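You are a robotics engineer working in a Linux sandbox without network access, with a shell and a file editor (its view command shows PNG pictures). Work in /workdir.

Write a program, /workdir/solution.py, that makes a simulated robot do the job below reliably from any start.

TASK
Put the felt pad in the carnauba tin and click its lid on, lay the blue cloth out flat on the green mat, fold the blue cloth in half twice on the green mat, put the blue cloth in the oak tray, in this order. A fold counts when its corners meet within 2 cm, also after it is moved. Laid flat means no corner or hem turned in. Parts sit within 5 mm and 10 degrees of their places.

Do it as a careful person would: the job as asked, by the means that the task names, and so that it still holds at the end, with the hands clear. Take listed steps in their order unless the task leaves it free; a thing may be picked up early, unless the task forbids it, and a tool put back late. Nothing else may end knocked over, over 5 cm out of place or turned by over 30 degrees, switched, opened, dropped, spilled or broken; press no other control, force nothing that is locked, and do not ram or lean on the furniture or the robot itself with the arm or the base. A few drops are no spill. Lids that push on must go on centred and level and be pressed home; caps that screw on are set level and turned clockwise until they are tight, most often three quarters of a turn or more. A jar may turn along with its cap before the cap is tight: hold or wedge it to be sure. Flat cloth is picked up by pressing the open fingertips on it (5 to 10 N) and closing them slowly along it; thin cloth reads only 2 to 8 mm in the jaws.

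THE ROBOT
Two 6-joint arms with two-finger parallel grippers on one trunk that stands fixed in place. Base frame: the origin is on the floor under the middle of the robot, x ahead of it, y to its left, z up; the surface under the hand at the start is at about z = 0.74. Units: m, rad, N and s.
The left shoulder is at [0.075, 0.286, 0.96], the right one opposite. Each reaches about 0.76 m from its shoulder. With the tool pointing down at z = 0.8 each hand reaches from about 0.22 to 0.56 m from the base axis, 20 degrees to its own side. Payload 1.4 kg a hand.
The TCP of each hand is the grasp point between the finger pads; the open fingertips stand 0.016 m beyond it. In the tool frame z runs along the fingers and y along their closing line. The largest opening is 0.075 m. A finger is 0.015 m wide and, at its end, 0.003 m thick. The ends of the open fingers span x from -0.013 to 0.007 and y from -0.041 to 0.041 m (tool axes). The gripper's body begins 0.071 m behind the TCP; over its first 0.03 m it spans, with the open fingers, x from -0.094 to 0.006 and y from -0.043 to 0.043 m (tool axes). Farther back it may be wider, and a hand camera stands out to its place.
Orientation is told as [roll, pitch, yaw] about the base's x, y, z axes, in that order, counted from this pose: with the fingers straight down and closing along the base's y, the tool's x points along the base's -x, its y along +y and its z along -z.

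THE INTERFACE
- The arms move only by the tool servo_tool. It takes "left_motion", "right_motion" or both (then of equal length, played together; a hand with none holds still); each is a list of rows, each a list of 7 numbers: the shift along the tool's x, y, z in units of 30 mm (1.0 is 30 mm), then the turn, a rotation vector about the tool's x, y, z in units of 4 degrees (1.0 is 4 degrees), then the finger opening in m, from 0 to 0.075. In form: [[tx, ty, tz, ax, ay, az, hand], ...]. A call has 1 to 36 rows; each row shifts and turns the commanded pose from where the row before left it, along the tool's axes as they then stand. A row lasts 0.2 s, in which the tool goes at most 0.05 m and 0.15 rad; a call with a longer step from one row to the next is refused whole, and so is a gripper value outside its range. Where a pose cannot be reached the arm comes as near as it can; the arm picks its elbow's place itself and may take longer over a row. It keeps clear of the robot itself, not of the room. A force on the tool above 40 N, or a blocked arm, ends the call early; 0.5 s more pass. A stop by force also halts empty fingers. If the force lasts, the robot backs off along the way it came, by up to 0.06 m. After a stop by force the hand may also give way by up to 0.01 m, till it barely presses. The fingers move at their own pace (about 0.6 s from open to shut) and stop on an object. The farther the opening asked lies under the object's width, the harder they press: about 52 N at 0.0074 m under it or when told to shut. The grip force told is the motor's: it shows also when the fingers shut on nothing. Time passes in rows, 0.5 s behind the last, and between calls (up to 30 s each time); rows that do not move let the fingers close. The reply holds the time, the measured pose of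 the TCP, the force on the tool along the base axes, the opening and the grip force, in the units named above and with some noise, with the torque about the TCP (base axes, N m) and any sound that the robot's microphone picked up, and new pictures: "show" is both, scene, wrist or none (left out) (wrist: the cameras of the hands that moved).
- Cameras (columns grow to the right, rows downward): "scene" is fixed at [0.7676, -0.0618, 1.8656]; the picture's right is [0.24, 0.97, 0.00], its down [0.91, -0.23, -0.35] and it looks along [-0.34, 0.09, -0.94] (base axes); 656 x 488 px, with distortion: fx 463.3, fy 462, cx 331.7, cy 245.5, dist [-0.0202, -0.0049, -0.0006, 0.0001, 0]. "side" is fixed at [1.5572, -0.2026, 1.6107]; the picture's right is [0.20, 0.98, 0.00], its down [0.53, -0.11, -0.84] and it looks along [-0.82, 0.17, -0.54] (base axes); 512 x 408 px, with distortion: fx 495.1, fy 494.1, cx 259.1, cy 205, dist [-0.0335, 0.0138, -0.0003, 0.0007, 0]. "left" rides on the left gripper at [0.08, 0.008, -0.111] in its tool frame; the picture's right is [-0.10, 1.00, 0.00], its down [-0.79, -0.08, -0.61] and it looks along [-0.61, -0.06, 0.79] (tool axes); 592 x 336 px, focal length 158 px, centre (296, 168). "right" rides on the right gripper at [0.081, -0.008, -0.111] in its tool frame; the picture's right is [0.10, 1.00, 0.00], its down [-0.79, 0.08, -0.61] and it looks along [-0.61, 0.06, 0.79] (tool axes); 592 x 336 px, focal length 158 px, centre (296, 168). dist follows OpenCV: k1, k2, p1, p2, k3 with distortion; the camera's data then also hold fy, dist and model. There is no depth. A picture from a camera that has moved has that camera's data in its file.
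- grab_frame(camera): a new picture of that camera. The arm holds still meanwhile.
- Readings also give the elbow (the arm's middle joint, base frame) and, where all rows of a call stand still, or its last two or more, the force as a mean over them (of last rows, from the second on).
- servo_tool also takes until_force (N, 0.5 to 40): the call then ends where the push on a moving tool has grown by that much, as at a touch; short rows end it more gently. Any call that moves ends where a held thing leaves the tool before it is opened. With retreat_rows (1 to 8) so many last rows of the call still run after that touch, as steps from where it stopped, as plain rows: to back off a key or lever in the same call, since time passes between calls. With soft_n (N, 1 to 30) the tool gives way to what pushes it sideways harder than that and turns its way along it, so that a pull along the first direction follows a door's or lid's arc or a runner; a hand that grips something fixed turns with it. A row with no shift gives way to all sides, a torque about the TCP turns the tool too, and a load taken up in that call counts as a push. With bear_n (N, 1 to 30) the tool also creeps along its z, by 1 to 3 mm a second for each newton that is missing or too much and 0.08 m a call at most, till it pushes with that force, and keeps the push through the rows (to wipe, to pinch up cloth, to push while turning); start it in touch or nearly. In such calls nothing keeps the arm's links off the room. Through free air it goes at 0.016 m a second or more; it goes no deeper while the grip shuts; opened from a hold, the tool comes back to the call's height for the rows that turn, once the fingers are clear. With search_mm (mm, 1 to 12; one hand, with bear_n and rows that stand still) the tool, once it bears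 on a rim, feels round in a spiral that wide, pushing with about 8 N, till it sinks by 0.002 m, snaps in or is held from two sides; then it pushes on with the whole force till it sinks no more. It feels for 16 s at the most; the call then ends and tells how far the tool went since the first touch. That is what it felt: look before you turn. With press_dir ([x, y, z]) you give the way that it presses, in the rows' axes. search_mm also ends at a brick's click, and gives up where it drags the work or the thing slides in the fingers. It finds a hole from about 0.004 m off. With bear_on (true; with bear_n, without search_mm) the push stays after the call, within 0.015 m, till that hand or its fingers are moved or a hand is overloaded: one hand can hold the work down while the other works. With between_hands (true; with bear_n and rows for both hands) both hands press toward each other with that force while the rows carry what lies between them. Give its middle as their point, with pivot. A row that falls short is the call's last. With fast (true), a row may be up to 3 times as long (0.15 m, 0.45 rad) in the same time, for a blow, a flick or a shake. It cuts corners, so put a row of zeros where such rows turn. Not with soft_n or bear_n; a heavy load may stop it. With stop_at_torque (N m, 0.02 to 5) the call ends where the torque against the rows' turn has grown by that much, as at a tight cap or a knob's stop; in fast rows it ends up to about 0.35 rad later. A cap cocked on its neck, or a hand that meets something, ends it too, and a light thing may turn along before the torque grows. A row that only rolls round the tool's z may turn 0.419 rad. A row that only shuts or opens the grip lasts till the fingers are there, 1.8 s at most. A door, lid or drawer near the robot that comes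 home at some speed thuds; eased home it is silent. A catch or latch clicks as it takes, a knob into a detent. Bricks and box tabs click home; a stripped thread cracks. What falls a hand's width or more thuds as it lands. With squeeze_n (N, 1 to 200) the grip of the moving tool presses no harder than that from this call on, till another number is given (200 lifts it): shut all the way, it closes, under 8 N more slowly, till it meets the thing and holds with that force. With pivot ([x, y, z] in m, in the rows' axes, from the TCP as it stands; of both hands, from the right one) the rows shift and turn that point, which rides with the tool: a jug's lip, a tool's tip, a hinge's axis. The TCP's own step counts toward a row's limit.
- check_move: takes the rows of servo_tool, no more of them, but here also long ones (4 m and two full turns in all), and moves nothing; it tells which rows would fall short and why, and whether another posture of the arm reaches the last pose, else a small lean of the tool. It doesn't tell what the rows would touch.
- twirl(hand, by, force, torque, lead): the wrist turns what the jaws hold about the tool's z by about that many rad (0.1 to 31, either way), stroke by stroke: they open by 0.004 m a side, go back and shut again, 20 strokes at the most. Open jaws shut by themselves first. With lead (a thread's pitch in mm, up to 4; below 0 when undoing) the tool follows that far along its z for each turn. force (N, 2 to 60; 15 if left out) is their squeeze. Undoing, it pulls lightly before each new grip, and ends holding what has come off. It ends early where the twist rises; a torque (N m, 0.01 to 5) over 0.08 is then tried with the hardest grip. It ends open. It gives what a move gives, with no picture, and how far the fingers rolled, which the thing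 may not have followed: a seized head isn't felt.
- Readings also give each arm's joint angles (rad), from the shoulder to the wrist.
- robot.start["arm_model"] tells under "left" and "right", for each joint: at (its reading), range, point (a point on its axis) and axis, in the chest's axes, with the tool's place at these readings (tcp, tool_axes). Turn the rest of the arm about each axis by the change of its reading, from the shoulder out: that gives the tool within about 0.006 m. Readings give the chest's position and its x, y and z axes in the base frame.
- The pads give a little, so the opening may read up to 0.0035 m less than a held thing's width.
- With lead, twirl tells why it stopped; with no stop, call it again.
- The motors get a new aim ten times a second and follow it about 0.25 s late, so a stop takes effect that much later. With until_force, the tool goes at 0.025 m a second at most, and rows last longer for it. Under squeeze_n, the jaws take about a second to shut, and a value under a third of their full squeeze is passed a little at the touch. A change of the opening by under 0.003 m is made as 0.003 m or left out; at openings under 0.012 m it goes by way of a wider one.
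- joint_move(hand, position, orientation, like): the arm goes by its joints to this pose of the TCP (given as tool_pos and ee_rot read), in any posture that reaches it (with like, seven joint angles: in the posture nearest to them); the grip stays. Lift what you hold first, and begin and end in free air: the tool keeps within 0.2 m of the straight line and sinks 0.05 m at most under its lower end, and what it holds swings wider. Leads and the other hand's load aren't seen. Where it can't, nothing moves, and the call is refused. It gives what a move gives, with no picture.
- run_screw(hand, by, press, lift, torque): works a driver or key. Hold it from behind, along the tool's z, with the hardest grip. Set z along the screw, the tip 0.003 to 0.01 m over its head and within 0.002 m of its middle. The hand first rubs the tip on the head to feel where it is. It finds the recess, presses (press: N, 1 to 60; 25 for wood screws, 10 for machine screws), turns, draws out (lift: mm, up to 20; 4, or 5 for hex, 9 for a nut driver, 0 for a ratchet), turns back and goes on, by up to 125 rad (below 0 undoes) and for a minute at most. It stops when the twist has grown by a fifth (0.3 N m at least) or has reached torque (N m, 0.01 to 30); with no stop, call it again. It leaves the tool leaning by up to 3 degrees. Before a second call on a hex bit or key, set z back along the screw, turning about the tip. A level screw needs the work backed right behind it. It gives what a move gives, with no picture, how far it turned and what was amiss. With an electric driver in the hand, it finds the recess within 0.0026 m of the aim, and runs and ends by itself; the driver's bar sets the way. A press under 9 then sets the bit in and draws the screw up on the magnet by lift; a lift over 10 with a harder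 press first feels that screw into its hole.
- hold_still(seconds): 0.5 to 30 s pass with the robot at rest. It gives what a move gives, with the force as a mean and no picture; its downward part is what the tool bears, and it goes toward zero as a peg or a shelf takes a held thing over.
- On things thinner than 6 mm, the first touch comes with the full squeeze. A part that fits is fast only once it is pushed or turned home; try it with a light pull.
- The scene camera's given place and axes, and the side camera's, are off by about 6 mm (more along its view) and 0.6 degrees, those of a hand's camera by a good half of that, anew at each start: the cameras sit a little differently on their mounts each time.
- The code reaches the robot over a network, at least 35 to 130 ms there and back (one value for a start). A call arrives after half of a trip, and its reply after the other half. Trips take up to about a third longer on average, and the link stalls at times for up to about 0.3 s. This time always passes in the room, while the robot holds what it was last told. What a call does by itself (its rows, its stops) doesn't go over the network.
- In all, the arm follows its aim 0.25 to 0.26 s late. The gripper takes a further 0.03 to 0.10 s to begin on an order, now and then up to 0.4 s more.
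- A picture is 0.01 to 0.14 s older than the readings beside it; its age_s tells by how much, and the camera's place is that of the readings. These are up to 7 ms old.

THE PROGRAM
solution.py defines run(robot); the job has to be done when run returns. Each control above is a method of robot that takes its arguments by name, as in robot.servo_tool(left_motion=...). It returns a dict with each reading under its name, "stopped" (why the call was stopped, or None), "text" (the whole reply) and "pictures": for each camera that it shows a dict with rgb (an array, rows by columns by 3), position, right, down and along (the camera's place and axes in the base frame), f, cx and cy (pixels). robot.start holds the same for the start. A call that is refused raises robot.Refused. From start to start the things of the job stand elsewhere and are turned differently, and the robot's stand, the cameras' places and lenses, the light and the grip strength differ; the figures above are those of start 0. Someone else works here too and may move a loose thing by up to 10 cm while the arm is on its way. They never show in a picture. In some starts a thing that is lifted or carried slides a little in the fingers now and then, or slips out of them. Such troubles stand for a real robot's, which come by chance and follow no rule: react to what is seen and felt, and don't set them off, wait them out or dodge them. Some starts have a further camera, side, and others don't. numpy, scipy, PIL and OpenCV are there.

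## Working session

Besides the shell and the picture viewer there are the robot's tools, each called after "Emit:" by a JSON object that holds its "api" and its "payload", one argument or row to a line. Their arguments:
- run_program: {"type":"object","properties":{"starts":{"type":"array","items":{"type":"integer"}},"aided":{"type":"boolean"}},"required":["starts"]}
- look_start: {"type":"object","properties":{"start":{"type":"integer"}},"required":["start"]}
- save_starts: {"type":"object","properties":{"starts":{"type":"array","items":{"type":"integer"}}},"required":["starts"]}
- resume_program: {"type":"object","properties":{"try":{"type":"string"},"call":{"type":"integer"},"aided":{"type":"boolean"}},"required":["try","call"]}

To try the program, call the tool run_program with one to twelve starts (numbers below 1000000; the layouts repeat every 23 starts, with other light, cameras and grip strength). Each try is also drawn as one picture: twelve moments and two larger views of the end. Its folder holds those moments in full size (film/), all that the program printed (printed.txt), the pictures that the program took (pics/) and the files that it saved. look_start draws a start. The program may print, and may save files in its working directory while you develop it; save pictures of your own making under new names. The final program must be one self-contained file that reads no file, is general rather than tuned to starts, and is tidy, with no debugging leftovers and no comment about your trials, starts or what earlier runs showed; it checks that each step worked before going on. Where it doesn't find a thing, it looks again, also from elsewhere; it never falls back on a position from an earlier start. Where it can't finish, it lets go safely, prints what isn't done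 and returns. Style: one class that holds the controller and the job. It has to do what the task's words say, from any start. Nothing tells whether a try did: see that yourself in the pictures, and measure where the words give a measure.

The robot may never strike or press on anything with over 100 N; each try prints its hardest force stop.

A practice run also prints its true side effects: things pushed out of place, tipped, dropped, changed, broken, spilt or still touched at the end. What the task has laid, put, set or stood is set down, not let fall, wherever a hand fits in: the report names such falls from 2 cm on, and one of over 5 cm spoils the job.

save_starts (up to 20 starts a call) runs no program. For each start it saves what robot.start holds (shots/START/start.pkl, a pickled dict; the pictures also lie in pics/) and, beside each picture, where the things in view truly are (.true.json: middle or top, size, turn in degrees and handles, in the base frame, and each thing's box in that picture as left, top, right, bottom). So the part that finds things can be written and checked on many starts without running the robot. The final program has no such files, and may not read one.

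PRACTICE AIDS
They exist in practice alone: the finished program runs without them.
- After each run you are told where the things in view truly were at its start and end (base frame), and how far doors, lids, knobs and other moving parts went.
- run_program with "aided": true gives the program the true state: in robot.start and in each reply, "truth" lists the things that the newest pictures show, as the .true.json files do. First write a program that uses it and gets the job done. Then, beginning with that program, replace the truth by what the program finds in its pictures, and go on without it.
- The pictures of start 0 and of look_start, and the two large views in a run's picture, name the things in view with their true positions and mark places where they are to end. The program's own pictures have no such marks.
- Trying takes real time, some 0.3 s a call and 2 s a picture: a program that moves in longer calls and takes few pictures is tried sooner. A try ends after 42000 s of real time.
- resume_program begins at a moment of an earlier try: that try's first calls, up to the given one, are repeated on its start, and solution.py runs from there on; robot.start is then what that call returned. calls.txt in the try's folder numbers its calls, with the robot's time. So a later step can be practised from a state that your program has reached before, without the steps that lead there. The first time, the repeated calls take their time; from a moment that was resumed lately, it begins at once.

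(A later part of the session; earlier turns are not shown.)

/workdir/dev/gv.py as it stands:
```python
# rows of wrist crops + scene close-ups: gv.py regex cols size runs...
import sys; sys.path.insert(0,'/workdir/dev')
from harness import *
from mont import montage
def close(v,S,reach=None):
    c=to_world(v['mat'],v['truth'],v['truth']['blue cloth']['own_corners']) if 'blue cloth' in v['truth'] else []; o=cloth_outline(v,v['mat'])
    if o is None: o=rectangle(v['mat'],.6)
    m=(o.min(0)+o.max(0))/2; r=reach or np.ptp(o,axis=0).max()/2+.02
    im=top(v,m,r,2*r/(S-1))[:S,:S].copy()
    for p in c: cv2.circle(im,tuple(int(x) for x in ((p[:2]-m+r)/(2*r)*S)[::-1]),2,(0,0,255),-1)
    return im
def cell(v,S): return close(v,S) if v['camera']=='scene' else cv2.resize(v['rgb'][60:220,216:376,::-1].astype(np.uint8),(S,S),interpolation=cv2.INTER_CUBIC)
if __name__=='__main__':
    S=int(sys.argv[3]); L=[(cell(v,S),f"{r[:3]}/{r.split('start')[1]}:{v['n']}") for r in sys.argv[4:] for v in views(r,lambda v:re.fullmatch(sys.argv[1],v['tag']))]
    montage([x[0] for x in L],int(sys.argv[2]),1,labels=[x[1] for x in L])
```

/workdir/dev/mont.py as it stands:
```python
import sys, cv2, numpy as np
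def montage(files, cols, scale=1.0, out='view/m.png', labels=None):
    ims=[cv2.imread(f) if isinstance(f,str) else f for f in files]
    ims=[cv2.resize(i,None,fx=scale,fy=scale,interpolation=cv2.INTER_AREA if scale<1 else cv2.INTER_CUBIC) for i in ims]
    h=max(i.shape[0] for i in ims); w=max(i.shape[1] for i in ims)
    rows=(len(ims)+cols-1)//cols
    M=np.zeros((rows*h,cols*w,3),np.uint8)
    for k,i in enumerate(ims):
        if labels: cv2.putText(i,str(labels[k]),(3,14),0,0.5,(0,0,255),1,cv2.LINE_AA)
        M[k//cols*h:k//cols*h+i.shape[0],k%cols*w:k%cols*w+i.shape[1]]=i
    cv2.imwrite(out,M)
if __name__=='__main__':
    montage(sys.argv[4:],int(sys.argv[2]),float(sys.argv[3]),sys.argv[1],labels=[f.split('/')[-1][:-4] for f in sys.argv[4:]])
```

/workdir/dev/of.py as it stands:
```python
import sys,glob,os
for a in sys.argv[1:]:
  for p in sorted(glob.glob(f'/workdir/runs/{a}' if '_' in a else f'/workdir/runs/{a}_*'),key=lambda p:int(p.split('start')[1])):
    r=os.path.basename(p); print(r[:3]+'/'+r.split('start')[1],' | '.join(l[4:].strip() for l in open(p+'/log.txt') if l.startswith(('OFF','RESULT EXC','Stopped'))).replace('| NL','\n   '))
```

Emit:
{"api": "run_program", "payload": {
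  "starts": [100,101,102,103,104,105,106,107,108,109,110,111],
  "aided": true
}}

```text
start 100: the program ran to its end; ended at 993 s after 527 calls; force stops 0; side effects: none; picture: runs/098_start100/film.png
truly, at the start (base frame, m): felt pad middle [0.447, -0.412, 0.757], turned -5.0 degrees; carnauba tin lid middle [0.499, -0.552, 0.765], turned -95.0 degrees; blue cloth middle [0.511, 0.252, 0.758], its own corners [[0.465, 0.295, 0.741], [0.431, 0.206, 0.763], [0.603, 0.267, 0.741], [0.583, 0.37, 0.741]], 25% lying open; green mat top [0.47, -0.03, 0.74], turned -90.0 degrees; oak tray top [0.469, -0.392, 0.748], turned -5.0 degrees; carnauba wax tin middle [0.405, -0.543, 0.769], turned -5.0 degrees; oak tray middle [0.465, -0.434, 0.756], turned -5.0 degrees
truly, at the end (base frame, m): felt pad middle [0.42, -0.546, 0.777], turned -21.0 degrees; carnauba tin lid middle [0.417, -0.547, 0.787], turned -71.0 degrees; blue cloth middle [0.351, 0.057, 0.747], its own corners [[0.396, 0.033, 0.741], [0.29, 0.261, 0.766], [0.443, 0.069, 0.741], [0.278, -0.152, 0.748]], 43% lying open; green mat top [0.47, -0.03, 0.74], turned -90.0 degrees; oak tray top [0.477, -0.395, 0.748], turned -4.0 degrees; carnauba wax tin middle [0.417, -0.547, 0.769], turned -2.0 degrees; oak tray middle [0.474, -0.437, 0.756], turned -4.0 degrees
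 real 2432 cpu 22

start 101: the program ran to its end; ended at 945 s after 555 calls; force stops 0; side effects: none; picture: runs/098_start101/film.png
truly, at the start (base frame, m): felt pad middle [0.369, -0.44, 0.757], turned 124.0 degrees; carnauba tin lid middle [0.442, -0.311, 0.765], turned 34.0 degrees; blue cloth middle [0.417, 0.241, 0.757], its own corners [[0.367, 0.282, 0.741], [0.336, 0.194, 0.741], [0.512, 0.245, 0.741], [0.515, 0.334, 0.741]], 27% lying open; green mat top [0.42, -0.13, 0.74], turned -90.0 degrees; oak tray top [0.339, -0.436, 0.748], turned 124.0 degrees; oak tray middle [0.374, -0.412, 0.756], turned 124.0 degrees; carnauba wax tin middle [0.496, -0.389, 0.769], turned 124.0 degrees
truly, at the end (base frame, m): felt pad middle [0.498, -0.391, 0.777], turned 140.0 degrees; carnauba tin lid middle [0.498, -0.392, 0.787], turned 25.0 degrees; blue cloth middle [0.459, -0.201, 0.754], its own corners [[0.41, -0.208, 0.743], [0.647, -0.217, 0.767], [0.428, -0.183, 0.748], [0.27, -0.185, 0.741]], 40% lying open; green mat top [0.42, -0.13, 0.74], turned -90.0 degrees; oak tray top [0.34, -0.439, 0.748], turned 124.0 degrees; oak tray middle [0.375, -0.415, 0.756], turned 124.0 degrees; carnauba wax tin middle [0.498, -0.392, 0.769], turned 127.0 degrees
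 real 1847 cpu 23

start 102: the program ran to its end; ended at 496 s after 301 calls; force stops 0; side effects: none; picture: runs/098_start102/film.png
truly, at the start (base frame, m): felt pad middle [0.414, -0.396, 0.757], turned 37.0 degrees; carnauba tin lid middle [0.546, -0.465, 0.765], turned -53.0 degrees; blue cloth middle [0.516, 0.183, 0.759], its own corners [[0.48, 0.238, 0.741], [0.416, 0.174, 0.743], [0.593, 0.181, 0.741], [0.618, 0.275, 0.741]], 23% lying open; green mat top [0.47, -0.13, 0.74], turned -90.0 degrees; oak tray top [0.417, -0.366, 0.748], turned 37.0 degrees; carnauba wax tin middle [0.47, -0.522, 0.769], turned 37.0 degrees; oak tray middle [0.442, -0.4, 0.756], turned 37.0 degrees
truly, at the end (base frame, m): felt pad middle [0.475, -0.527, 0.777], turned 30.0 degrees; carnauba tin lid middle [0.474, -0.528, 0.787], turned -63.0 degrees; blue cloth middle [0.447, -0.048, 0.748], its own corners [[0.589, 0.011, 0.75], [0.594, 0.006, 0.751], [0.304, 0.023, 0.743], [0.313, 0.016, 0.754]], 41% lying open; green mat top [0.47, -0.13, 0.74], turned -90.0 degrees; oak tray top [0.421, -0.372, 0.748], turned 37.0 degrees; carnauba wax tin middle [0.474, -0.528, 0.769], turned 44.0 degrees; oak tray middle [0.446, -0.406, 0.756], turned 37.0 degrees
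 real 1135 cpu 11

start 103: the program ran to its end; ended at 1028 s after 601 calls; force stops 0; side effects: none; picture: runs/098_start103/film.png
truly, at the start (base frame, m): felt pad middle [0.442, -0.253, 0.757], turned 67.0 degrees; carnauba tin lid middle [0.59, -0.246, 0.765], turned -23.0 degrees; blue cloth middle [0.518, 0.39, 0.757], its own corners [[0.458, 0.41, 0.741], [0.441, 0.318, 0.75], [0.608, 0.396, 0.741], [0.552, 0.52, 0.745]], 24% lying open; green mat top [0.47, 0.02, 0.74], turned -90.0 degrees; oak tray top [0.429, -0.226, 0.748], turned 67.0 degrees; oak tray middle [0.468, -0.242, 0.756], turned 67.0 degrees; carnauba wax tin middle [0.553, -0.333, 0.769], turned 67.0 degrees
truly, at the end (base frame, m): felt pad middle [0.558, -0.339, 0.777], turned 55.0 degrees; carnauba tin lid middle [0.556, -0.339, 0.787], turned -33.0 degrees; blue cloth middle [0.455, 0.203, 0.75], its own corners [[0.415, 0.421, 0.741], [0.423, 0.193, 0.741], [0.429, -0.012, 0.749], [0.435, 0.171, 0.741]], 41% lying open; green mat top [0.47, 0.02, 0.74], turned -90.0 degrees; oak tray top [0.432, -0.229, 0.748], turned 67.0 degrees
 real 2483 cpu 19

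start 104: the program ran to its end; ended at 802 s after 447 calls; force stops 0; side effects: none; picture: runs/098_start104/film.png
truly, at the start (base frame, m): felt pad middle [0.382, -0.345, 0.757], turned 147.0 degrees; carnauba tin lid middle [0.4, -0.197, 0.765], turned 57.0 degrees; blue cloth middle [0.4, 0.231, 0.76], its own corners [[0.376, 0.287, 0.741], [0.306, 0.224, 0.741], [0.427, 0.244, 0.786], [0.46, 0.341, 0.741]], 21% lying open; green mat top [0.42, -0.08, 0.74], turned -90.0 degrees; oak tray top [0.353, -0.352, 0.748], turned 147.0 degrees; oak tray middle [0.376, -0.317, 0.756], turned 147.0 degrees; carnauba wax tin middle [0.48, -0.248, 0.769], turned 147.0 degrees
truly, at the end (base frame, m): felt pad middle [0.482, -0.255, 0.777], turned 162.0 degrees; carnauba tin lid middle [0.483, -0.254, 0.787], turned 47.0 degrees; blue cloth middle [0.408, 0.004, 0.746], its own corners [[0.488, 0.084, 0.742], [0.47, 0.092, 0.751], [0.51, 0.039, 0.755], [0.509, 0.039, 0.753]], 29% lying open; green mat top [0.42, -0.08, 0.74], turned -90.0 degrees; oak tray top [0.355, -0.356, 0.748], turned 146.0 degrees; oak tray middle [0.378, -0.321, 0.756], turned 146.0 degrees
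 real 1987 cpu 16

start 105: the program ran to its end; ended at 32 s after 27 calls; force stops 0; side effects: none; picture: runs/098_start105/film.png
truly, at the start (base frame, m): felt pad middle [0.328, -0.41, 0.757], turned -20.0 degrees; carnauba tin lid middle [0.344, -0.559, 0.765], turned -110.0 degrees; blue cloth middle [0.406, 0.218, 0.76], its own corners [[0.371, 0.271, 0.741], [0.316, 0.19, 0.751], [0.481, 0.223, 0.741], [0.467, 0.328, 0.741]], 22% lying open; green mat top [0.42, -0.13, 0.74], turned -90.0 degrees; oak tray top [0.354, -0.397, 0.748], turned -20.0 degrees; oak tray middle [0.34, -0.436, 0.756], turned -20.0 degrees; carnauba wax tin middle [0.254, -0.526, 0.769], turned -20.0 degrees
truly, at the end (base frame, m): felt pad middle [0.328, -0.41, 0.757], turned -20.0 degrees; carnauba tin lid middle [0.344, -0.559, 0.765], turned -110.0 degrees; blue cloth middle [0.406, 0.218, 0.76], its own corners [[0.371, 0.271, 0.741], [0.316, 0.19, 0.751], [0.481, 0.223, 0.741], [0.467, 0.328, 0.741]], 22% lying open; green mat top [0.42, -0.13, 0.74], turned -90.0 degrees; oak tray top [0.354, -0.397, 0.748], turned -20.0 degrees; carnauba wax tin middle [0.254, -0.526, 0.769], turned -20.0 degrees; oak tray middle [0.34, -0.436, 0.756], turned -20.0 degrees
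 real 30 cpu 4

start 106: the program ran to its end; ended at 1011 s after 543 calls; force stops 0; side effects: none; picture: runs/098_start106/film.png
truly, at the start (base frame, m): felt pad middle [0.479, -0.42, 0.757], turned 168.0 degrees; carnauba tin lid middle [0.444, -0.275, 0.765], turned 78.0 degrees; blue cloth middle [0.562, 0.357, 0.758], its own corners [[0.541, 0.427, 0.741], [0.474, 0.355, 0.743], [0.642, 0.36, 0.741], [0.65, 0.439, 0.741]], 23% lying open; green mat top [0.52, 0.02, 0.74], turned -90.0 degrees; oak tray top [0.455, -0.437, 0.748], turned 168.0 degrees; oak tray middle [0.464, -0.396, 0.756], turned 168.0 degrees; carnauba wax tin middle [0.537, -0.296, 0.769], turned 168.0 degrees
truly, at the end (base frame, m): felt pad middle [0.549, -0.31, 0.777], turned -169.0 degrees; carnauba tin lid middle [0.549, -0.309, 0.787], turned 40.0 degrees; blue cloth middle [0.457, 0.11, 0.743], its own corners [[0.577, 0.303, 0.746], [0.633, -0.014, 0.741], [0.336, -0.069, 0.741], [0.323, 0.196, 0.757]], 88% lying open; green mat top [0.52, 0.02, 0.74], turned -90.0 degrees; oak tray top [0.46, -0.446, 0.748], turned 166.0 degrees; oak tray middle [0.47, -0.405, 0.756], turned 166.0 degrees
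 real 2368 cpu 22

start 107: the program ran to its end; ended at 815 s after 440 calls; force stops 0; side effects: none; picture: runs/098_start107/film.png
truly, at the start (base frame, m): felt pad middle [0.542, -0.405, 0.757], turned 150.0 degrees; carnauba tin lid middle [0.552, -0.257, 0.765], turned 60.0 degrees; blue cloth middle [0.541, 0.337, 0.76], its own corners [[0.52, 0.39, 0.741], [0.455, 0.349, 0.757], [0.607, 0.346, 0.743], [0.605, 0.453, 0.741]], 22% lying open; green mat top [0.52, -0.03, 0.74], turned -90.0 degrees; oak tray top [0.514, -0.415, 0.748], turned 150.0 degrees; oak tray middle [0.535, -0.378, 0.756], turned 150.0 degrees
truly, at the end (base frame, m): felt pad middle [0.633, -0.311, 0.777], turned 168.0 degrees; carnauba tin lid middle [0.634, -0.309, 0.787], turned 41.0 degrees; blue cloth middle [0.487, -0.405, 0.765], its own corners [[0.553, -0.519, 0.75], [0.534, -0.522, 0.749], [0.432, -0.275, 0.75], [0.557, -0.518, 0.751]], 24% lying open; green mat top [0.52, -0.03, 0.74], turned -90.0 degrees; oak tray top [0.514, -0.421, 0.748], turned 151.0 degrees
 real 1926 cpu 17

start 108: the program ran to its end; ended at 1008 s after 533 calls; force stops 0; side effects: none; picture: runs/098_start108/film.png
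truly, at the start (base frame, m): felt pad middle [0.563, -0.334, 0.757], turned -63.0 degrees; carnauba tin lid middle [0.472, -0.453, 0.765], turned -153.0 degrees; blue cloth middle [0.628, 0.244, 0.757], its own corners [[0.571, 0.268, 0.741], [0.553, 0.182, 0.758], [0.742, 0.267, 0.741], [0.665, 0.367, 0.741]], 27% lying open; green mat top [0.57, -0.13, 0.74], turned -90.0 degrees; oak tray top [0.591, -0.342, 0.748], turned -63.0 degrees; carnauba wax tin middle [0.43, -0.368, 0.769], turned -63.0 degrees; oak tray middle [0.554, -0.361, 0.756], turned -63.0 degrees
truly, at the end (base frame, m): felt pad middle [0.432, -0.371, 0.777], turned -70.0 degrees; carnauba tin lid middle [0.43, -0.371, 0.787], turned -157.0 degrees; blue cloth middle [0.526, 0.146, 0.753], its own corners [[0.49, 0.11, 0.741], [0.541, 0.074, 0.741], [0.484, 0.156, 0.741], [0.499, 0.343, 0.741]], 36% lying open; green mat top [0.57, -0.13, 0.74], turned -90.0 degrees; oak tray top [0.591, -0.346, 0.748], turned -63.0 degrees; carnauba wax tin middle [0.43, -0.371, 0.769], turned -63.0 degrees
 real 2577 cpu 27

start 109: the program ran to its end; ended at 222 s after 141 calls; force stops 0; side effects: none; picture: runs/098_start109/film.png
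truly, at the start (base frame, m): felt pad middle [0.519, -0.381, 0.757], turned 158.0 degrees; carnauba tin lid middle [0.508, -0.233, 0.765], turned 68.0 degrees; blue cloth middle [0.437, 0.286, 0.759], its own corners [[0.415, 0.345, 0.741], [0.347, 0.279, 0.747], [0.501, 0.28, 0.741], [0.501, 0.408, 0.741]], 22% lying open; green mat top [0.47, -0.08, 0.74], turned -90.0 degrees; oak tray top [0.492, -0.394, 0.748], turned 158.0 degrees; oak tray middle [0.508, -0.355, 0.756], turned 158.0 degrees
truly, at the end (base frame, m): felt pad middle [0.605, -0.277, 0.777], turned 172.0 degrees; carnauba tin lid middle [0.605, -0.276, 0.787], turned 33.0 degrees; blue cloth middle [0.409, -0.111, 0.76], its own corners [[0.402, -0.073, 0.741], [0.387, -0.193, 0.743], [0.466, -0.087, 0.762], [0.391, -0.016, 0.741]], 15% lying open; green mat top [0.47, -0.08, 0.74], turned -90.0 degrees; oak tray top [0.496, -0.399, 0.748], turned 156.0 degrees
 real 396 cpu 8

start 110: the program ran to its end; ended at 956 s after 530 calls; force stops 0; side effects: none; picture: runs/098_start110/film.png
truly, at the start (base frame, m): felt pad middle [0.5, -0.459, 0.757], turned -164.0 degrees; carnauba tin lid middle [0.4, -0.348, 0.765], turned 106.0 degrees; blue cloth middle [0.447, 0.22, 0.759], its own corners [[0.404, 0.268, 0.741], [0.353, 0.187, 0.743], [0.542, 0.179, 0.741], [0.535, 0.324, 0.741]], 27% lying open; green mat top [0.47, -0.13, 0.74], turned -90.0 degrees; oak tray top [0.487, -0.486, 0.748], turned -164.0 degrees; oak tray middle [0.475, -0.445, 0.756], turned -164.0 degrees; carnauba wax tin middle [0.491, -0.322, 0.769], turned -164.0 degrees
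truly, at the end (base frame, m): felt pad middle [0.484, -0.321, 0.777], turned -145.0 degrees; carnauba tin lid middle [0.484, -0.321, 0.787], turned 156.0 degrees; blue cloth middle [0.416, 0.16, 0.751], its own corners [[0.456, 0.32, 0.741], [0.419, 0.082, 0.781], [0.333, 0.065, 0.741], [0.384, 0.104, 0.747]], 28% lying open; green mat top [0.47, -0.13, 0.74], turned -90.0 degrees; oak tray top [0.484, -0.485, 0.748], turned -162.0 degrees; oak tray middle [0.471, -0.445, 0.756], turned -162.0 degrees; carnauba wax tin middle [0.484, -0.321, 0.769], turned -162.0 degrees
 real 2351 cpu 18

start 111: the program ran to its end; ended at 998 s after 550 calls; force stops 0; side effects: none; picture: runs/098_start111/film.png
truly, at the start (base frame, m): felt pad middle [0.569, -0.421, 0.757], turned -125.0 degrees; carnauba tin lid middle [0.422, -0.398, 0.765], turned 145.0 degrees; blue cloth middle [0.524, 0.27, 0.759], its own corners [[0.464, 0.305, 0.741], [0.443, 0.212, 0.759], [0.613, 0.292, 0.741], [0.567, 0.392, 0.741]], 26% lying open; green mat top [0.52, -0.13, 0.74], turned -90.0 degrees; oak tray top [0.575, -0.45, 0.748], turned -125.0 degrees; carnauba wax tin middle [0.476, -0.32, 0.769], turned -125.0 degrees; oak tray middle [0.541, -0.426, 0.756], turned -125.0 degrees
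truly, at the end (base frame, m): felt pad middle [0.49, -0.314, 0.777], turned -116.0 degrees; carnauba tin lid middle [0.487, -0.315, 0.787], turned 156.0 degrees; blue cloth middle [0.579, 0.017, 0.745], its own corners [[0.672, 0.196, 0.741], [0.495, 0.027, 0.743], [0.635, -0.215, 0.754], [0.502, 0.025, 0.742]], 45% lying open; green mat top [0.52, -0.13, 0.74], turned -90.0 degrees; oak tray top [0.581, -0.447, 0.748], turned -127.0 degrees
 real 2376 cpu 24
```

```bash
cd /workdir; python3 dev/of.py 098 | cut -c1-700
```

```text
098/100 t89 [0,0,18] | H128 | H | a69 | l40 | a | a37 | a7[7,9,5,6] | l | H81 | a103 | a103 | H105 | a107 | H107 | H111 | a | a31 | l | H | a112 | ped: the cloth would not lie flat. Not done: cloth laid flat and folded twice; cloth into the tray.
098/101 t89 [0,0,18] | H108 | a | a | a | l | a142 | H106 | a | a111 | a73 | H74 | H74 | H73 | H74 | H73 | H74 | H73 | H73 | H74 | H74 | ped: the cloth would not lie flat. Not done: cloth laid flat and folded twice; cloth into the tray.
098/102 t110 [0,0,18] | H90 | a | a15[23,7,11,23] | l13[9,2,15,9] | S8[7,5,9,3] | S3[1,2,11,2] 
    #198 | f1 #229 [[-6,2,12],[0,1,2]] m3 | sw #236  m3 | w38.5 g0 | the cloth is not folded square | ped: the cloth is not folded square. Not done: cloth laid flat and folded twice; cloth into the tray.
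098/103 t113 [0,0,18] | H | a | a36 | H | a | a125 | a | H84 | a28[47,13,19,39] | a | H64 | a86 | a | a | a17[2,1,10,15] | a76 | H | a95 | a73 | H | ped: the cloth would not lie flat. Not done: cloth laid flat and folded twice; cloth into the tray.
098/104 t85 [0,0,18] | H111 | a41 | l | H | a | a76 | a75 | H | a33 | a24[11,16,9,12] | l28[12,6,1,9] | a14[6,10,22,9] | l9[2,8,1,7] | S5[3,6,1,4] | S4[4,6,2,3] 
    #347 | f1 #374 [[-1,0,1],[-6,-4,3]] m7 | sw #381  m7 | w2.7 g3 | the cloth is not folded square | ped: the cloth is not folded square. Not done: cloth laid flat and folded twice; cloth into the tray.
098/105 ped: a part lies out of reach. Not done: pad into the tin; lid on the tin; cloth laid flat and folded twice; cloth into the tray.
098/106 t95 [0,0,18] | H89 | a121 | a106 | a21[51,17,17,5] | l46 | a25[55,33,25,6] | l | H | a | H | H | a115 | H119 | a | H | a103 | H | a124 | a97 | a32 | ped: the cloth would not lie flat. Not done: cloth laid flat and folded twice; cloth into the tray.
098/107 t86 [0,0,18] | H | H137 | H | a48 | a34 | a | a101 | a17[22,12,9,11] | a15[2,26,11,8] | l7[3,9,3,7] | S3[3,2,3,2] 
    #310 | f1 #337 [[2,0,3],[2,1,7]] m3 | sw #344  m4 | w2.3 g50 | #387 fo saw 42 =37 [7,36,16] | STOW #387 | #393 li saw 46 =36 [6,36,17] | #399 li saw 28 =36 [7,35,16] | #418 st saw 39 =32 [5,27,18] | #424 li saw 43 =32 [4,28,16] | ped: the cloth is not folded square. Not done: cloth into the tray.
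098/108 t90 [0,0,18] | H99 | a87 | a28[19,15,74,71] | a49 | a | a | l | H100 | a | a91 | a | a33 | l129 | H98 | a | a23[4,12,37,20] | a77 | a | a67 | H | ped: the cloth would not lie flat. Not done: cloth laid flat and folded twice; cloth into the tray.
098/109 t91 [0,0,18] | H118 | ped: a place lies out of reach. Not done: cloth laid flat and folded twice; cloth into the tray.
098/110 t91 [0,0,18] | H | a | H | a9[5,22,4,7] | a | H | a | a | a12[19,24,8,8] | a | H147 | a | a138 | H | H | a | H | H | a | H | ped: the cloth would not lie flat. Not done: cloth laid flat and folded twice; cloth into the tray.
098/111 t89 [0,0,18] | H101 | H108 | H | a | a28[7,14,14,51] | l97 | H88 | a76 | a | H | a | a103 | H | H | a | a | a | H98 | a99 | H108 | ped: the cloth would not lie flat. Not done: cloth laid flat and folded twice; cloth into the tray.
```

```bash
cd /workdir; grep -v "^fit\|settle\|park" runs/098_start111/log.txt | sed -n '45,130p' | sed 's/F\[[^]]*\]//g' | cut -c1-190
```

```text
#101 t129+0.7 sweep l[0.561 0.367 0.763]  w38.0 g0 
#104 t132+1.3 sweep l[0.56  0.367 0.743]  w38.0 g0 
#105 t135+2.8 sweep l[0.56  0.365 0.743]  w7.4 g0 
#106 t136+0.8 sweep l[0.559 0.366 0.744]  w7.6 g0 
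#107 t137+0.9 sweep l[0.559 0.366 0.745]  w3.8 g0 
#108 t138+1.5 sweep l[0.56  0.365 0.744]  w3.5 g2 
#109 t140+1.0 sweep l[0.559 0.367 0.744]  w2.0 g0 
#110 t140+0.9 sweep l[0.555 0.365 0.753]  w2.0 g0 
#111 t148+7.9 sweep l[0.464 0.028 1.039]  w2.0 g0 
#112 t152+3.4 sweep l[0.468 0.332 0.753]  w2.0 g0 
#113 t153+1.0 sweep l[0.469 0.332 0.752]  w38.0 g0 
#114 t154+1.1 sweep l[0.463 0.332 0.796]  w38.0 g0 
OFF H101
#117 t164+5.9 hover l[0.553 0.376 0.795]  w37.4 g0 
#118 t165+0.7 sweep l[0.553 0.376 0.762]  w37.4 g0 
#120 t167+1.5 sweep l[0.553 0.375 0.743]  w37.4 g0 
#121 t171+3.6 sweep l[0.554 0.376 0.743]  w7.4 g0 
#122 t172+0.9 sweep l[0.554 0.375 0.745]  w7.6 g0 
#123 t173+1.2 sweep l[0.554 0.375 0.745]  w4.0 g0 
#124 t174+1.0 sweep l[0.554 0.375 0.745]  w4.0 g0 
#125 t174+0.7 sweep l[0.554 0.375 0.745]  w4.0 g0 
#126 t176+1.0 sweep l[0.551 0.376 0.755]  w4.0 g0 
#127 t183+7.9 sweep l[ 0.462 -0.046  1.114]  w4.0 g0 
#128 t188+4.5 sweep l[0.467 0.33  0.752]  w2.0 g0 
#129 t189+1.1 sweep l[0.468 0.33  0.752]  w38.0 g0 
#130 t190+1.2 sweep l[0.463 0.331 0.795]  w38.0 g0 
OFF H108
#133 t200+6.0 hover l[0.551 0.379 0.796]  w38.0 g0 
#134 t201+0.8 sweep l[0.55  0.38  0.764]  w38.0 g0 
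#136 t204+1.4 sweep l[0.548 0.38  0.743]  w38.0 g0 
#137 t207+3.1 sweep l[0.549 0.38  0.743]  w7.0 g0 
#138 t207+0.7 sweep l[0.549 0.38  0.744]  w7.1 g0 
#139 t209+1.7 sweep l[0.55  0.38  0.744]  w4.6 g0 
#140 t211+2.0 sweep l[0.549 0.38  0.745]  w3.8 g0 
#141 t212+1.3 sweep l[0.549 0.38  0.746]  w2.8 g3 
#142 t213+1.0 sweep l[0.547 0.379 0.756]  w2.8 g2 
#143 t221+7.9 sweep l[ 0.462 -0.045  1.115]  w2.8 g2 
#144 t225+3.9 sweep l[0.468 0.331 0.755]  w2.8 g3 
#145 t226+1.0 sweep l[0.467 0.33  0.753]  w37.8 g0 
#146 t227+1.1 sweep l[0.463 0.333 0.797]  w37.8 g0 
OFF H
#150 t237+5.6 hover l[0.453 0.329 0.794]  w37.9 g0 r[0.383 0.092 0.795]  w37.9 g0 
#151 t238+0.8 sweep l[0.452 0.327 0.763]  w37.9 g0 r[0.382 0.093 0.764]  w37.9 g0 
#154 t241+1.4 sweep l[0.451 0.328 0.743]  w37.8 g0 r[0.383 0.093 0.741]  w37.9 g0 
#155 t245+3.8 sweep l[0.451 0.329 0.743]  w7.9 g0 r[0.385 0.094 0.742]  w8.3 g16 
#156 t246+1.0 sweep l[0.45  0.329 0.744]  w8.0 g0 r[0.384 0.093 0.745]  w7.8 g9 stopped in row 1 (right hand): the held thing left the tool; the commanded pose is now the measured one
#157 t247+0.8 aim_here l[0.45  0.329 0.744]  w8.0 g0 
#158 t248+0.8 aim_here r[0.384 0.093 0.745]  w7.8 g9 
#159 t248+0.7 sweep l[0.451 0.328 0.744]  w8.0 g0 r[0.384 0.093 0.744]  w7.8 g9 
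#160 t249+1.0 sweep l[0.452 0.328 0.744]  w4.6 g0 
#161 t250+1.3 sweep l[0.452 0.328 0.744]  w2.8 g1 
#162 t256+5.6 sweep l[0.452 0.328 0.744]  w2.8 g1 
#163 t257+1.0 sweep l[0.447 0.327 0.756]  w2.8 g1 r[0.382 0.09  0.758]  w6.6 g2 
#164 t262+5.0 sweep l[0.728 0.106 1.076]  w2.8 g2 r[ 0.728 -0.104  1.074]  w6.5 g1 
#165 t263+1.0 sweep l[0.73  0.117 1.071]  w2.8 g2 r[ 0.729 -0.118  1.066]  w6.5 g1 
#166 t264+1.0 sweep l[0.73  0.131 1.068]  w2.8 g2 r[ 0.729 -0.132  1.068]  w6.5 g1 
#167 t265+1.0 sweep l[0.729 0.142 1.07 ]  w2.8 g2 r[ 0.728 -0.142  1.067]  w6.6 g2 
#168 t272+7.3 sweep l[0.341 0.136 0.746]  w2.8 g2 r[ 0.347 -0.133  0.75 ]  w6.7 g2 
#169 t274+1.4 sweep l[0.34  0.136 0.746]  w37.8 g0 r[ 0.344 -0.135  0.749]  w37.7 g0 
#170 t275+1.3 sweep l[0.34  0.135 0.795]  w37.8 g0 r[ 0.336 -0.138  0.795]  w37.7 g0 
OFF a
#174 t284+5.2 hover l[0.336 0.113 0.794]  w37.7 g0 r[ 0.53  -0.049  0.793]  w37.7 g0 
#175 t285+0.7 sweep l[0.336 0.113 0.761]  w37.7 g0 r[ 0.529 -0.048  0.763]  w37.7 g0 
#177 t288+1.5 sweep l[0.336 0.113 0.743]  w37.7 g0 r[ 0.529 -0.051  0.74 ]  w37.6 g0 
#178 t295+7.6 sweep l[0.336 0.112 0.742]  w7.2 g0 r[ 0.528 -0.05   0.74 ]  w7.8 g0 
#179 t296+0.8 sweep l[0.337 0.112 0.743]  w7.2 g0 r[ 0.529 -0.051  0.742]  w7.8 g0 
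#180 t298+1.7 sweep l[0.338 0.112 0.743]  w5.4 g3 r[ 0.53  -0.05   0.745]  w5.0 g0 stopped in row 1 (left hand): the held thing left the tool; the commanded pose is now the measured one
#181 t299+1.3 aim_here l[0.338 0.111 0.743]  w5.2 g4 
#182 t300+0.7 aim_here r[ 0.53  -0.049  0.745]  w5.0 g0 
#183 t301+1.0 sweep l[0.337 0.111 0.743]  w5.2 g5 r[ 0.53  -0.05   0.744]  w5.0 g0 
#184 t302+1.4 sweep r[ 0.53  -0.051  0.745]  w2.9 g3 
#185 t303+0.8 sweep r[ 0.531 -0.05   0.743]  w2.2 g59 stopped in row 1 (right hand): the held thing left the tool; the commanded pose is now the measured one
#186 t304+0.7 aim_here r[ 0.53  -0.05   0.743]  w2.2 g59 
#187 t304+0.8 sweep r[ 0.529 -0.05   0.744]  w2.2 g59 
#188 t306+1.0 sweep l[0.338 0.111 0.758]  w5.2 g4 r[ 0.529 -0.051  0.756]  w2.2 g59 
#189 t310+4.1 sweep l[0.286 0.111 1.075]  w4.8 g7 r[ 0.291 -0.109  1.075]  w2.0 g60 stopped in row 18 (left hand): the held thing left the tool; the commanded pose is now the measured one
#190 t310+0.8 aim_here l[0.286 0.111 1.074]  w4.8 g7 
#191 t311+0.7 aim_here r[ 0.291 -0.11   1.075]  w2.0 g59 
#192 t312+1.0 sweep l[0.282 0.11  1.074]  w4.8 g6 r[ 0.283 -0.11   1.075]  w2.0 g59 
#193 t313+1.0 sweep l[0.282 0.122 1.075]  w4.8 g6 r[ 0.282 -0.122  1.076]  w2.0 g59 
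#194 t314+0.9 sweep l[0.284 0.125 1.077]  w4.9 g7 r[ 0.284 -0.125  1.078]  w2.0 g58 
#195 t320+5.9 sweep l[0.639 0.117 0.75 ]  w4.8 g6 r[ 0.636 -0.119  0.748]  w2.0 g59 
#196 t321+1.1 sweep l[0.644 0.115 0.752]  w37.8 g0 r[ 0.64  -0.118  0.75 ]  w38.0 g0 
#197 t322+1.4 sweep l[0.634 0.121 0.792]  w37.8 g0 r[ 0.626 -0.118  0.792]  w38.0 g0 
OFF a28[7,14,14,51]
#201 t333+4.5 hover l[0.384 0.137 0.794]  w38.0 g0 r[ 0.357 -0.121  0.793]  w38.0 g0 
```

```bash
cd /workdir; cat dev/sq.py; python3 dev/gv.py '[alSH]' 10 140 098_start111 098_start110 098_start106
```

```text
# sequence of scene views in a fixed window: sq.py size cols from to runs
import sys; sys.path.insert(0,'/workdir/dev')
from harness import *
from mont import montage
S=int(sys.argv[1]); L=[]
for r in sys.argv[5:]:
    log=open(f'runs/{r}/log.txt').read()
    for v in views(r,lambda v:v['camera']=='scene' and v['tag'] not in('calibrate','views_of') and int(sys.argv[3])<=v['n']<=int(sys.argv[4])):
        m=np.array([.49,.08]); R=.35; im=top(v,m,R,2*R/(S-1))[:S,:S].copy()
        if 'blue cloth' in v['truth']:
            for p in to_world(v['mat'],v['truth'],v['truth']['blue cloth']['own_corners']): cv2.circle(im,tuple(int(x) for x in ((p[:2]-m+R)/(2*R)*S)[::-1]),2,(0,0,255),-1)
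        L.append((im,f"{r.split('start')[1]}:{v['n']}"))
montage([x[0] for x in L],int(sys.argv[2]),1,labels=[x[1] for x in L])
```

View /workdir/view/m.png

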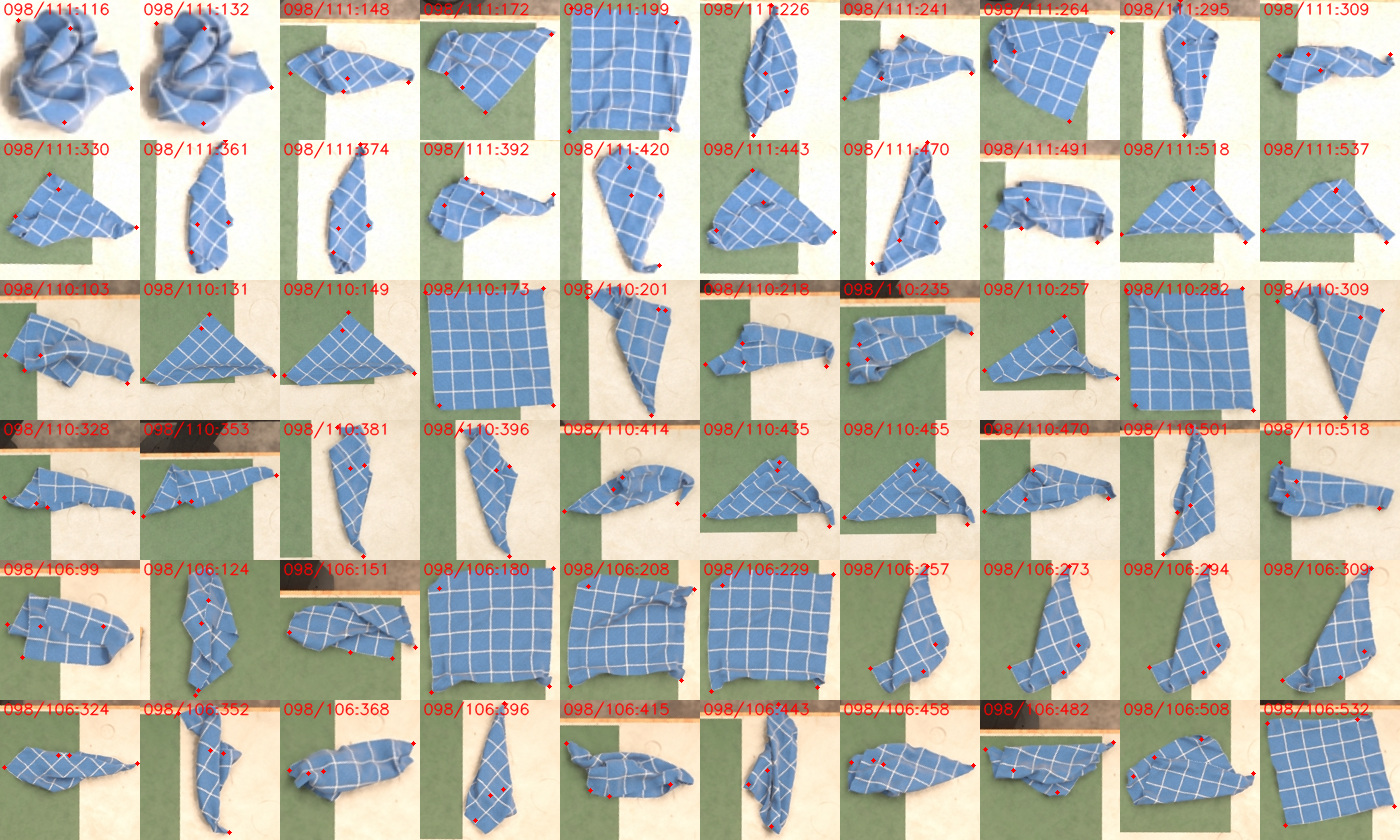

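```bash
cd /workdir; grep -v "^fit\|settle\|park\|aim_here\|hover" runs/098_start106/log.txt | awk '/^#/{n=substr($1,2)+0} n>=84 && n<=229' | sed 's/F\[[^]]*\]//g; s/stopped in.*/STOP/; s/ t[0-9+.]* sweep//' | grep -v "w3[78]\.. g0 *$" | cut -c1-110; cat dev/pick.py; python3 dev/gv.py '[alSH]' 5 280 098_start106; python3 - <<'E'
import cv2; m=cv2.imread('view/m.png'); cv2.imwrite('view/m.png',m[:560])
E
```

```text
#89 l[0.612 0.289 0.743]  w9.8 g12 
#90 l[0.614 0.289 0.745]  w9.7 g11 
#91 l[0.608 0.289 0.753]  w9.7 g12 
#92 l[0.472 0.331 0.807]  w9.0 g8 
#93 l[0.469 0.408 0.752]  w7.7 g2 STOP
#95 l[0.47  0.409 0.753]  w7.7 g1 
OFF H89
#105 l[0.465 0.395 0.748]  w7.0 g3 r[0.376 0.168 0.744]  w7.6 g0 STOP
#108 l[0.465 0.397 0.745]  w7.3 g4 r[0.376 0.167 0.742]  w7.7 g1 
#109 l[0.465 0.396 0.747]  w7.2 g4 r[0.377 0.169 0.75 ]  w7.6 g0 
#110 r[0.377 0.169 0.744]  w4.8 g0 
#111 r[0.378 0.17  0.746]  w3.6 g1 
#112 r[0.378 0.17  0.745]  w2.3 g52 STOP
#114 r[0.377 0.17  0.744]  w2.3 g52 
#115 l[0.462 0.395 0.76 ]  w6.7 g2 r[0.374 0.166 0.755]  w2.3 g52 
#116 l[0.728 0.21  1.082]  w6.7 g1 r[ 0.731 -0.004  1.074]  w2.2 g52 
#117 l[0.728 0.221 1.083]  w6.7 g1 r[ 0.731 -0.018  1.065]  w2.2 g52 
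#118 l[0.728 0.233 1.079]  w6.7 g0 r[ 0.729 -0.029  1.067]  w2.2 g52 
#119 l[0.729 0.244 1.079]  w6.6 g0 r[ 0.728 -0.04   1.066]  w2.2 g52 
#120 l[0.342 0.235 0.753]  w6.5 g0 r[ 0.347 -0.037  0.748]  w2.2 g52 
OFF a121
#131 l[ 0.586 -0.001  0.746]  w6.9 g2 r[ 0.367 -0.075  0.744]  w7.6 g3 
#132 l[ 0.587 -0.001  0.749]  w6.7 g0 r[ 0.366 -0.075  0.745]  w7.2 g0 
#133 l[ 0.588 -0.     0.751]  w5.0 g0 r[ 0.365 -0.075  0.745]  w4.9 g0 
#134 l[ 0.59  -0.002  0.754]  w3.7 g4 r[ 0.365 -0.075  0.745]  w3.0 g3 
#135 r[ 0.365 -0.075  0.745]  w3.0 g2 
#136 l[ 0.588 -0.001  0.763]  w3.7 g5 r[ 0.363 -0.078  0.758]  w3.0 g2 
#137 l[0.65  0.076 1.053]  w3.3 g3 r[ 0.494 -0.049  1.045]  w2.9 g2 STOP
#140 l[0.729 0.201 1.075]  w3.3 g3 r[ 0.726 -0.002  1.075]  w2.8 g2 
#141 l[0.731 0.217 1.073]  w3.3 g3 r[ 0.729 -0.016  1.066]  w2.8 g2 
#142 l[0.731 0.231 1.068]  w3.3 g3 r[ 0.73 -0.03  1.07]  w2.8 g2 
#143 l[0.73  0.246 1.07 ]  w3.3 g3 r[ 0.729 -0.043  1.068]  w2.8 g2 
#144 l[0.729 0.253 1.069]  w3.4 g3 r[ 0.726 -0.051  1.068]  w2.8 g2 
#145 l[0.349 0.245 0.751]  w3.3 g3 r[ 0.35  -0.045  0.746]  w2.9 g3 
#147 l[0.334 0.249 0.77 ]  w38.3 g0 r[ 0.343 -0.05   0.775]  w37.9 g0  left hand out of reach, approached as f
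OFF a106
#157 l[0.457 0.201 0.742]  w6.9 g2 r[ 0.408 -0.058  0.742]  w7.5 g2 
#158 l[0.458 0.201 0.743]  w6.7 g1 r[ 0.408 -0.057  0.744]  w7.5 g1 
#159 l[0.458 0.201 0.743]  w4.4 g0 r[ 0.409 -0.057  0.744]  w5.1 g0 
#160 l[0.458 0.201 0.743]  w3.7 g0 r[ 0.409 -0.057  0.745]  w3.1 g3 
#161 l[0.458 0.2   0.743]  w2.6 g5 r[ 0.409 -0.057  0.745]  w3.1 g2 
#162 l[0.456 0.2   0.756]  w2.6 g5 r[ 0.406 -0.058  0.757]  w2.9 g3 STOP
#165 l[0.455 0.199 0.756]  w2.6 g6 r[ 0.406 -0.059  0.757]  w2.9 g2 
#166 l[0.348 0.205 1.069]  w2.5 g6 r[ 0.333 -0.023  1.067]  w2.9 g2 STOP
#169 l[0.289 0.215 1.076]  w2.5 g5 r[ 0.287 -0.013  1.074]  w2.9 g2 
#170 l[0.287 0.23  1.075]  w2.5 g4 r[ 0.285 -0.029  1.074]  w2.9 g2 
#171 l[0.286 0.241 1.076]  w2.5 g5 r[ 0.286 -0.035  1.074]  w3.0 g3 
#172 l[0.287 0.246 1.078]  w2.9 g7 r[ 0.288 -0.036  1.079]  w3.2 g3 
#173 l[0.312 0.236 1.044]  w2.5 g4 r[ 0.311 -0.032  1.045]  w2.9 g3 STOP
#176 l[0.64  0.234 0.753]  w2.5 g4 r[ 0.639 -0.034  0.748]  w2.9 g2 
OFF a21[51,17,17,5]
#187 l[0.368 0.237 0.743]  w7.6 g2 r[ 0.412 -0.043  0.742]  w6.7 g3 
#188 l[0.368 0.238 0.743]  w7.4 g1 r[ 0.414 -0.043  0.744]  w1.5 g0 
#189 l[0.368 0.238 0.744]  w4.6 g0 r[ 0.414 -0.043  0.744]  w5.0 g0 
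#190 l[0.368 0.238 0.744]  w2.3 g18 r[ 0.414 -0.044  0.744]  w3.1 g0 
#191 r[ 0.414 -0.044  0.744]  w3.1 g0 
#192 l[0.366 0.238 0.759]  w4.3 g0 r[ 0.413 -0.046  0.755]  w3.1 g0 
#193 l[0.73  0.127 1.077]  w3.6 g0 r[ 0.727 -0.124  1.076]  w3.1 g0 
#194 l[0.732 0.141 1.068]  w3.6 g0 r[ 0.73  -0.141  1.071]  w3.1 g0 
#195 l[0.733 0.157 1.071]  w3.6 g0 r[ 0.731 -0.155  1.07 ]  w3.1 g0 
#196 l[0.731 0.171 1.071]  w3.6 g0 r[ 0.731 -0.169  1.069]  w3.1 g0 
#197 l[0.731 0.185 1.071]  w3.6 g0 r[ 0.731 -0.184  1.071]  w3.1 g0 
#198 l[0.73 0.2  1.07]  w3.6 g0 r[ 0.731 -0.201  1.071]  w3.1 g0 
#199 l[0.73  0.214 1.071]  w3.6 g0 r[ 0.732 -0.215  1.07 ]  w3.1 g0 
#200 l[0.731 0.229 1.072]  w3.6 g0 r[ 0.73  -0.23   1.071]  w3.1 g0 
#201 l[0.731 0.244 1.07 ]  w3.6 g0 r[ 0.73  -0.245  1.072]  w3.1 g0 
#202 l[0.732 0.261 1.071]  w3.6 g0 r[ 0.73  -0.26   1.072]  w3.1 g0 
#203 l[0.732 0.277 1.072]  w3.6 g0 r[ 0.73  -0.275  1.071]  w3.1 g0 
#204 l[0.343 0.271 0.747]  w3.6 g0 r[ 0.343 -0.27   0.746]  w3.1 g0 
OFF l46
#215 l[0.634 0.236 0.743]  w7.3 g1 r[ 0.653 -0.036  0.744]  w6.5 g1 
#216 l[0.635 0.236 0.745]  w7.1 g0 r[ 0.656 -0.037  0.746]  w8.9 g0 
#217 l[0.636 0.236 0.745]  w4.4 g0 r[ 0.656 -0.037  0.746]  w5.0 g0 
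#218 l[0.636 0.236 0.745]  w2.9 g1 r[ 0.655 -0.038  0.746]  w3.7 g0 
#219 l[0.636 0.236 0.745]  w2.7 g4 r[ 0.655 -0.038  0.746]  w2.4 g4 
#220 l[0.632 0.236 0.755]  w2.7 g4 r[ 0.651 -0.04   0.75 ]  w2.4 g4 
#221 l[0.288 0.22  1.075]  w2.7 g4 r[ 0.286 -0.018  1.072]  w2.4 g4 
#222 l[0.286 0.237 1.076]  w2.7 g4 r[ 0.283 -0.033  1.072]  w2.4 g5 
#223 l[0.287 0.247 1.077]  w2.7 g5 r[ 0.285 -0.042  1.072]  w2.5 g4 
#224 l[0.289 0.252 1.076]  w2.9 g5 r[ 0.284 -0.042  1.077]  w2.5 g5 
#225 l[0.638 0.24  0.751]  w2.7 g4 r[ 0.638 -0.039  0.748]  w2.4 g4 
OFF a25[55,33,25,6]
# pick.py size cols run:n,n,n ...
import sys; sys.path.insert(0,'/workdir/dev')
from gv import *
S=int(sys.argv[1]); L=[]
for a in sys.argv[3:]:
    r,ns=a.split(':'); r=r.replace('/','_start'); ns=[int(n) for n in ns.split(',')]
    for v in views(r,lambda v:v['n'] in ns):
        o=cloth_outline(v,v['mat']) if v['camera']=='scene' else None
        L.append((cell(v,S),f"{r.split('start')[1]}:{v['n']} {v['truth'].get('blue cloth',{}).get('lies_open')}"+(' %.0f'%(misshape(o,(CLOTH,CLOTH))*1000) if o is not None else '')))
montage([x[0] for x in L],int(sys.argv[2]),1,labels=[x[1] for x in L])
```

View /workdir/view/m.png

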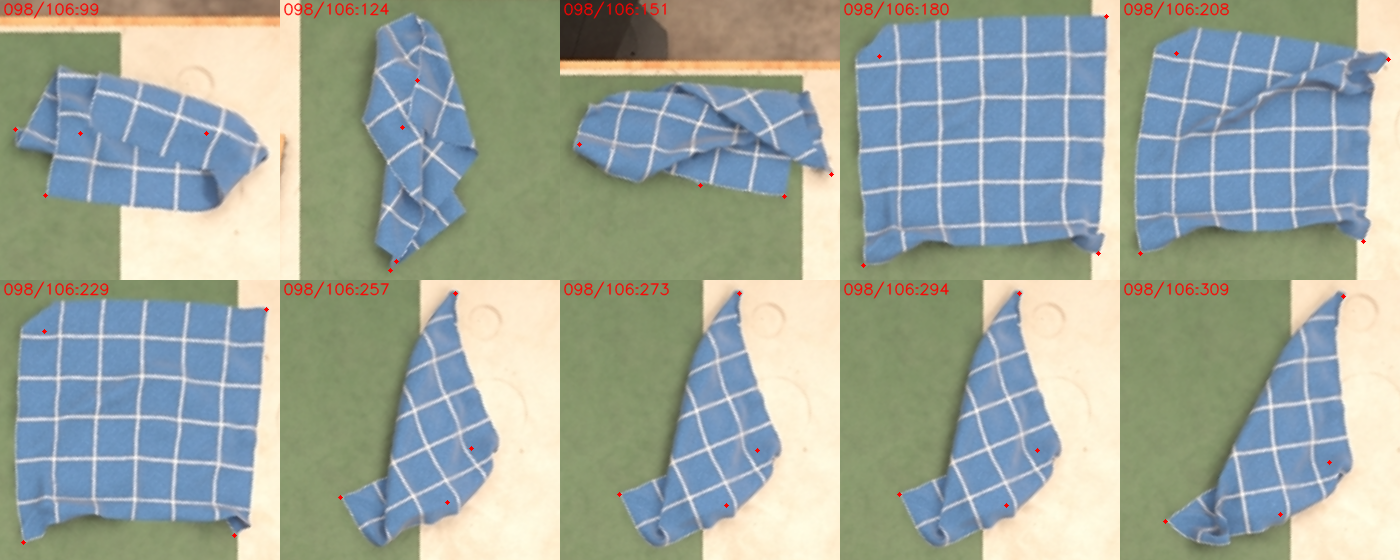

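```bash
cd /workdir; python3 dev/gv.py 'sw|nip2|scoop_hems|clamp2|hang2|laid2|f2' 8 175 098_start102 098_start104 098_start107; grep -v "^fit\|park\|aim_here" runs/098_start102/log.txt | awk '/^#/{n=substr($1,2)+0} n>=240 && n<=275' | sed 's/stopped in.*/STOP/; s/ t[0-9+.]* / /' | cut -c1-130
```

```text
#240 settle r[ 0.437 -0.101  0.758] F[ 0 -1  0] w72.0 g0 
#241 settle r[ 0.434 -0.102  0.754] F[0 0 0] w72.0 g0 
#244 sweep r[ 0.434 -0.101  0.741] F[-1 -2  6] w72.0 g0 
#245 sweep r[ 0.436 -0.101  0.741] F[0 1 8] w10.5 g21 
#246 sweep r[ 0.437 -0.103  0.742] F[0 1 1] w10.4 g21 
#247 sweep r[ 0.435 -0.103  0.756] F[ 2  1 -1] w10.2 g19 
#251 scoop_hems r[ 0.436 -0.092  0.787] F[ 3  1 -1] w10.1 g19 
#253 scoop_hems l[0.446 0.055 0.77 ] F[-1  0  2] w37.7 g0 
#254 settle l[0.443 0.054 0.764] F[-1  1  1] w37.7 g0 
#255 scoop_hems l[0.463 0.013 0.759] F[-4  5  5] w37.5 g0 
#256 settle l[0.467 0.008 0.76 ] F[0 4 4] w37.6 g0 
#257 settle l[0.466 0.006 0.76 ] F[1 1 2] w37.6 g0 
#258 sweep l[0.46  0.011 0.798] F[ 1 -1 -1] w37.7 g0 r[ 0.436 -0.097  0.782] F[1 0 0] w10.1 g19 
#259 scoop_hems l[0.459 0.02  0.788] F[0 1 0] w2.8 g0 
#260 scoop_hems l[0.443 0.053 0.768] F[ 2 -1 -2] w38.2 g0 
#261 scoop_hems r[ 0.435 -0.091  0.787] F[-1  0  0] w10.1 g19 
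#263 scoop_hems l[0.444 0.056 0.768] F[-1  0  0] w38.2 g0 
#264 settle l[0.444 0.057 0.763] F[ 0 -1  0] w38.2 g0 
#265 scoop_hems l[0.461 0.017 0.76 ] F[-3  3  4] w38.1 g0 
#266 settle l[0.463 0.008 0.761] F[1 4 4] w38.1 g0 
#267 settle l[0.46  0.007 0.761] F[2 2 1] w38.1 g0 
#268 sweep l[0.455 0.014 0.799] F[ 2  0 -2] w38.2 g0 r[ 0.436 -0.097  0.781] F[-3 -1  0] w10.1 g19 
#269 scoop_hems l[0.454 0.021 0.787] F[-1  0  0] w2.7 g0 
#270 scoop_hems l[0.444 0.055 0.768] F[ 2  0 -1] w37.9 g0 
#271 scoop_hems r[ 0.437 -0.091  0.792] F[0 0 1] w10.1 g19 
#273 scoop_hems l[0.444 0.054 0.769] F[0 0 0] w37.9 g0 
#274 settle l[0.444 0.052 0.763] F[1 1 0] w37.9 g0 
#275 scoop_hems l[0.461 0.01  0.76 ] F[-2  3  2] w37.8 g0 
```

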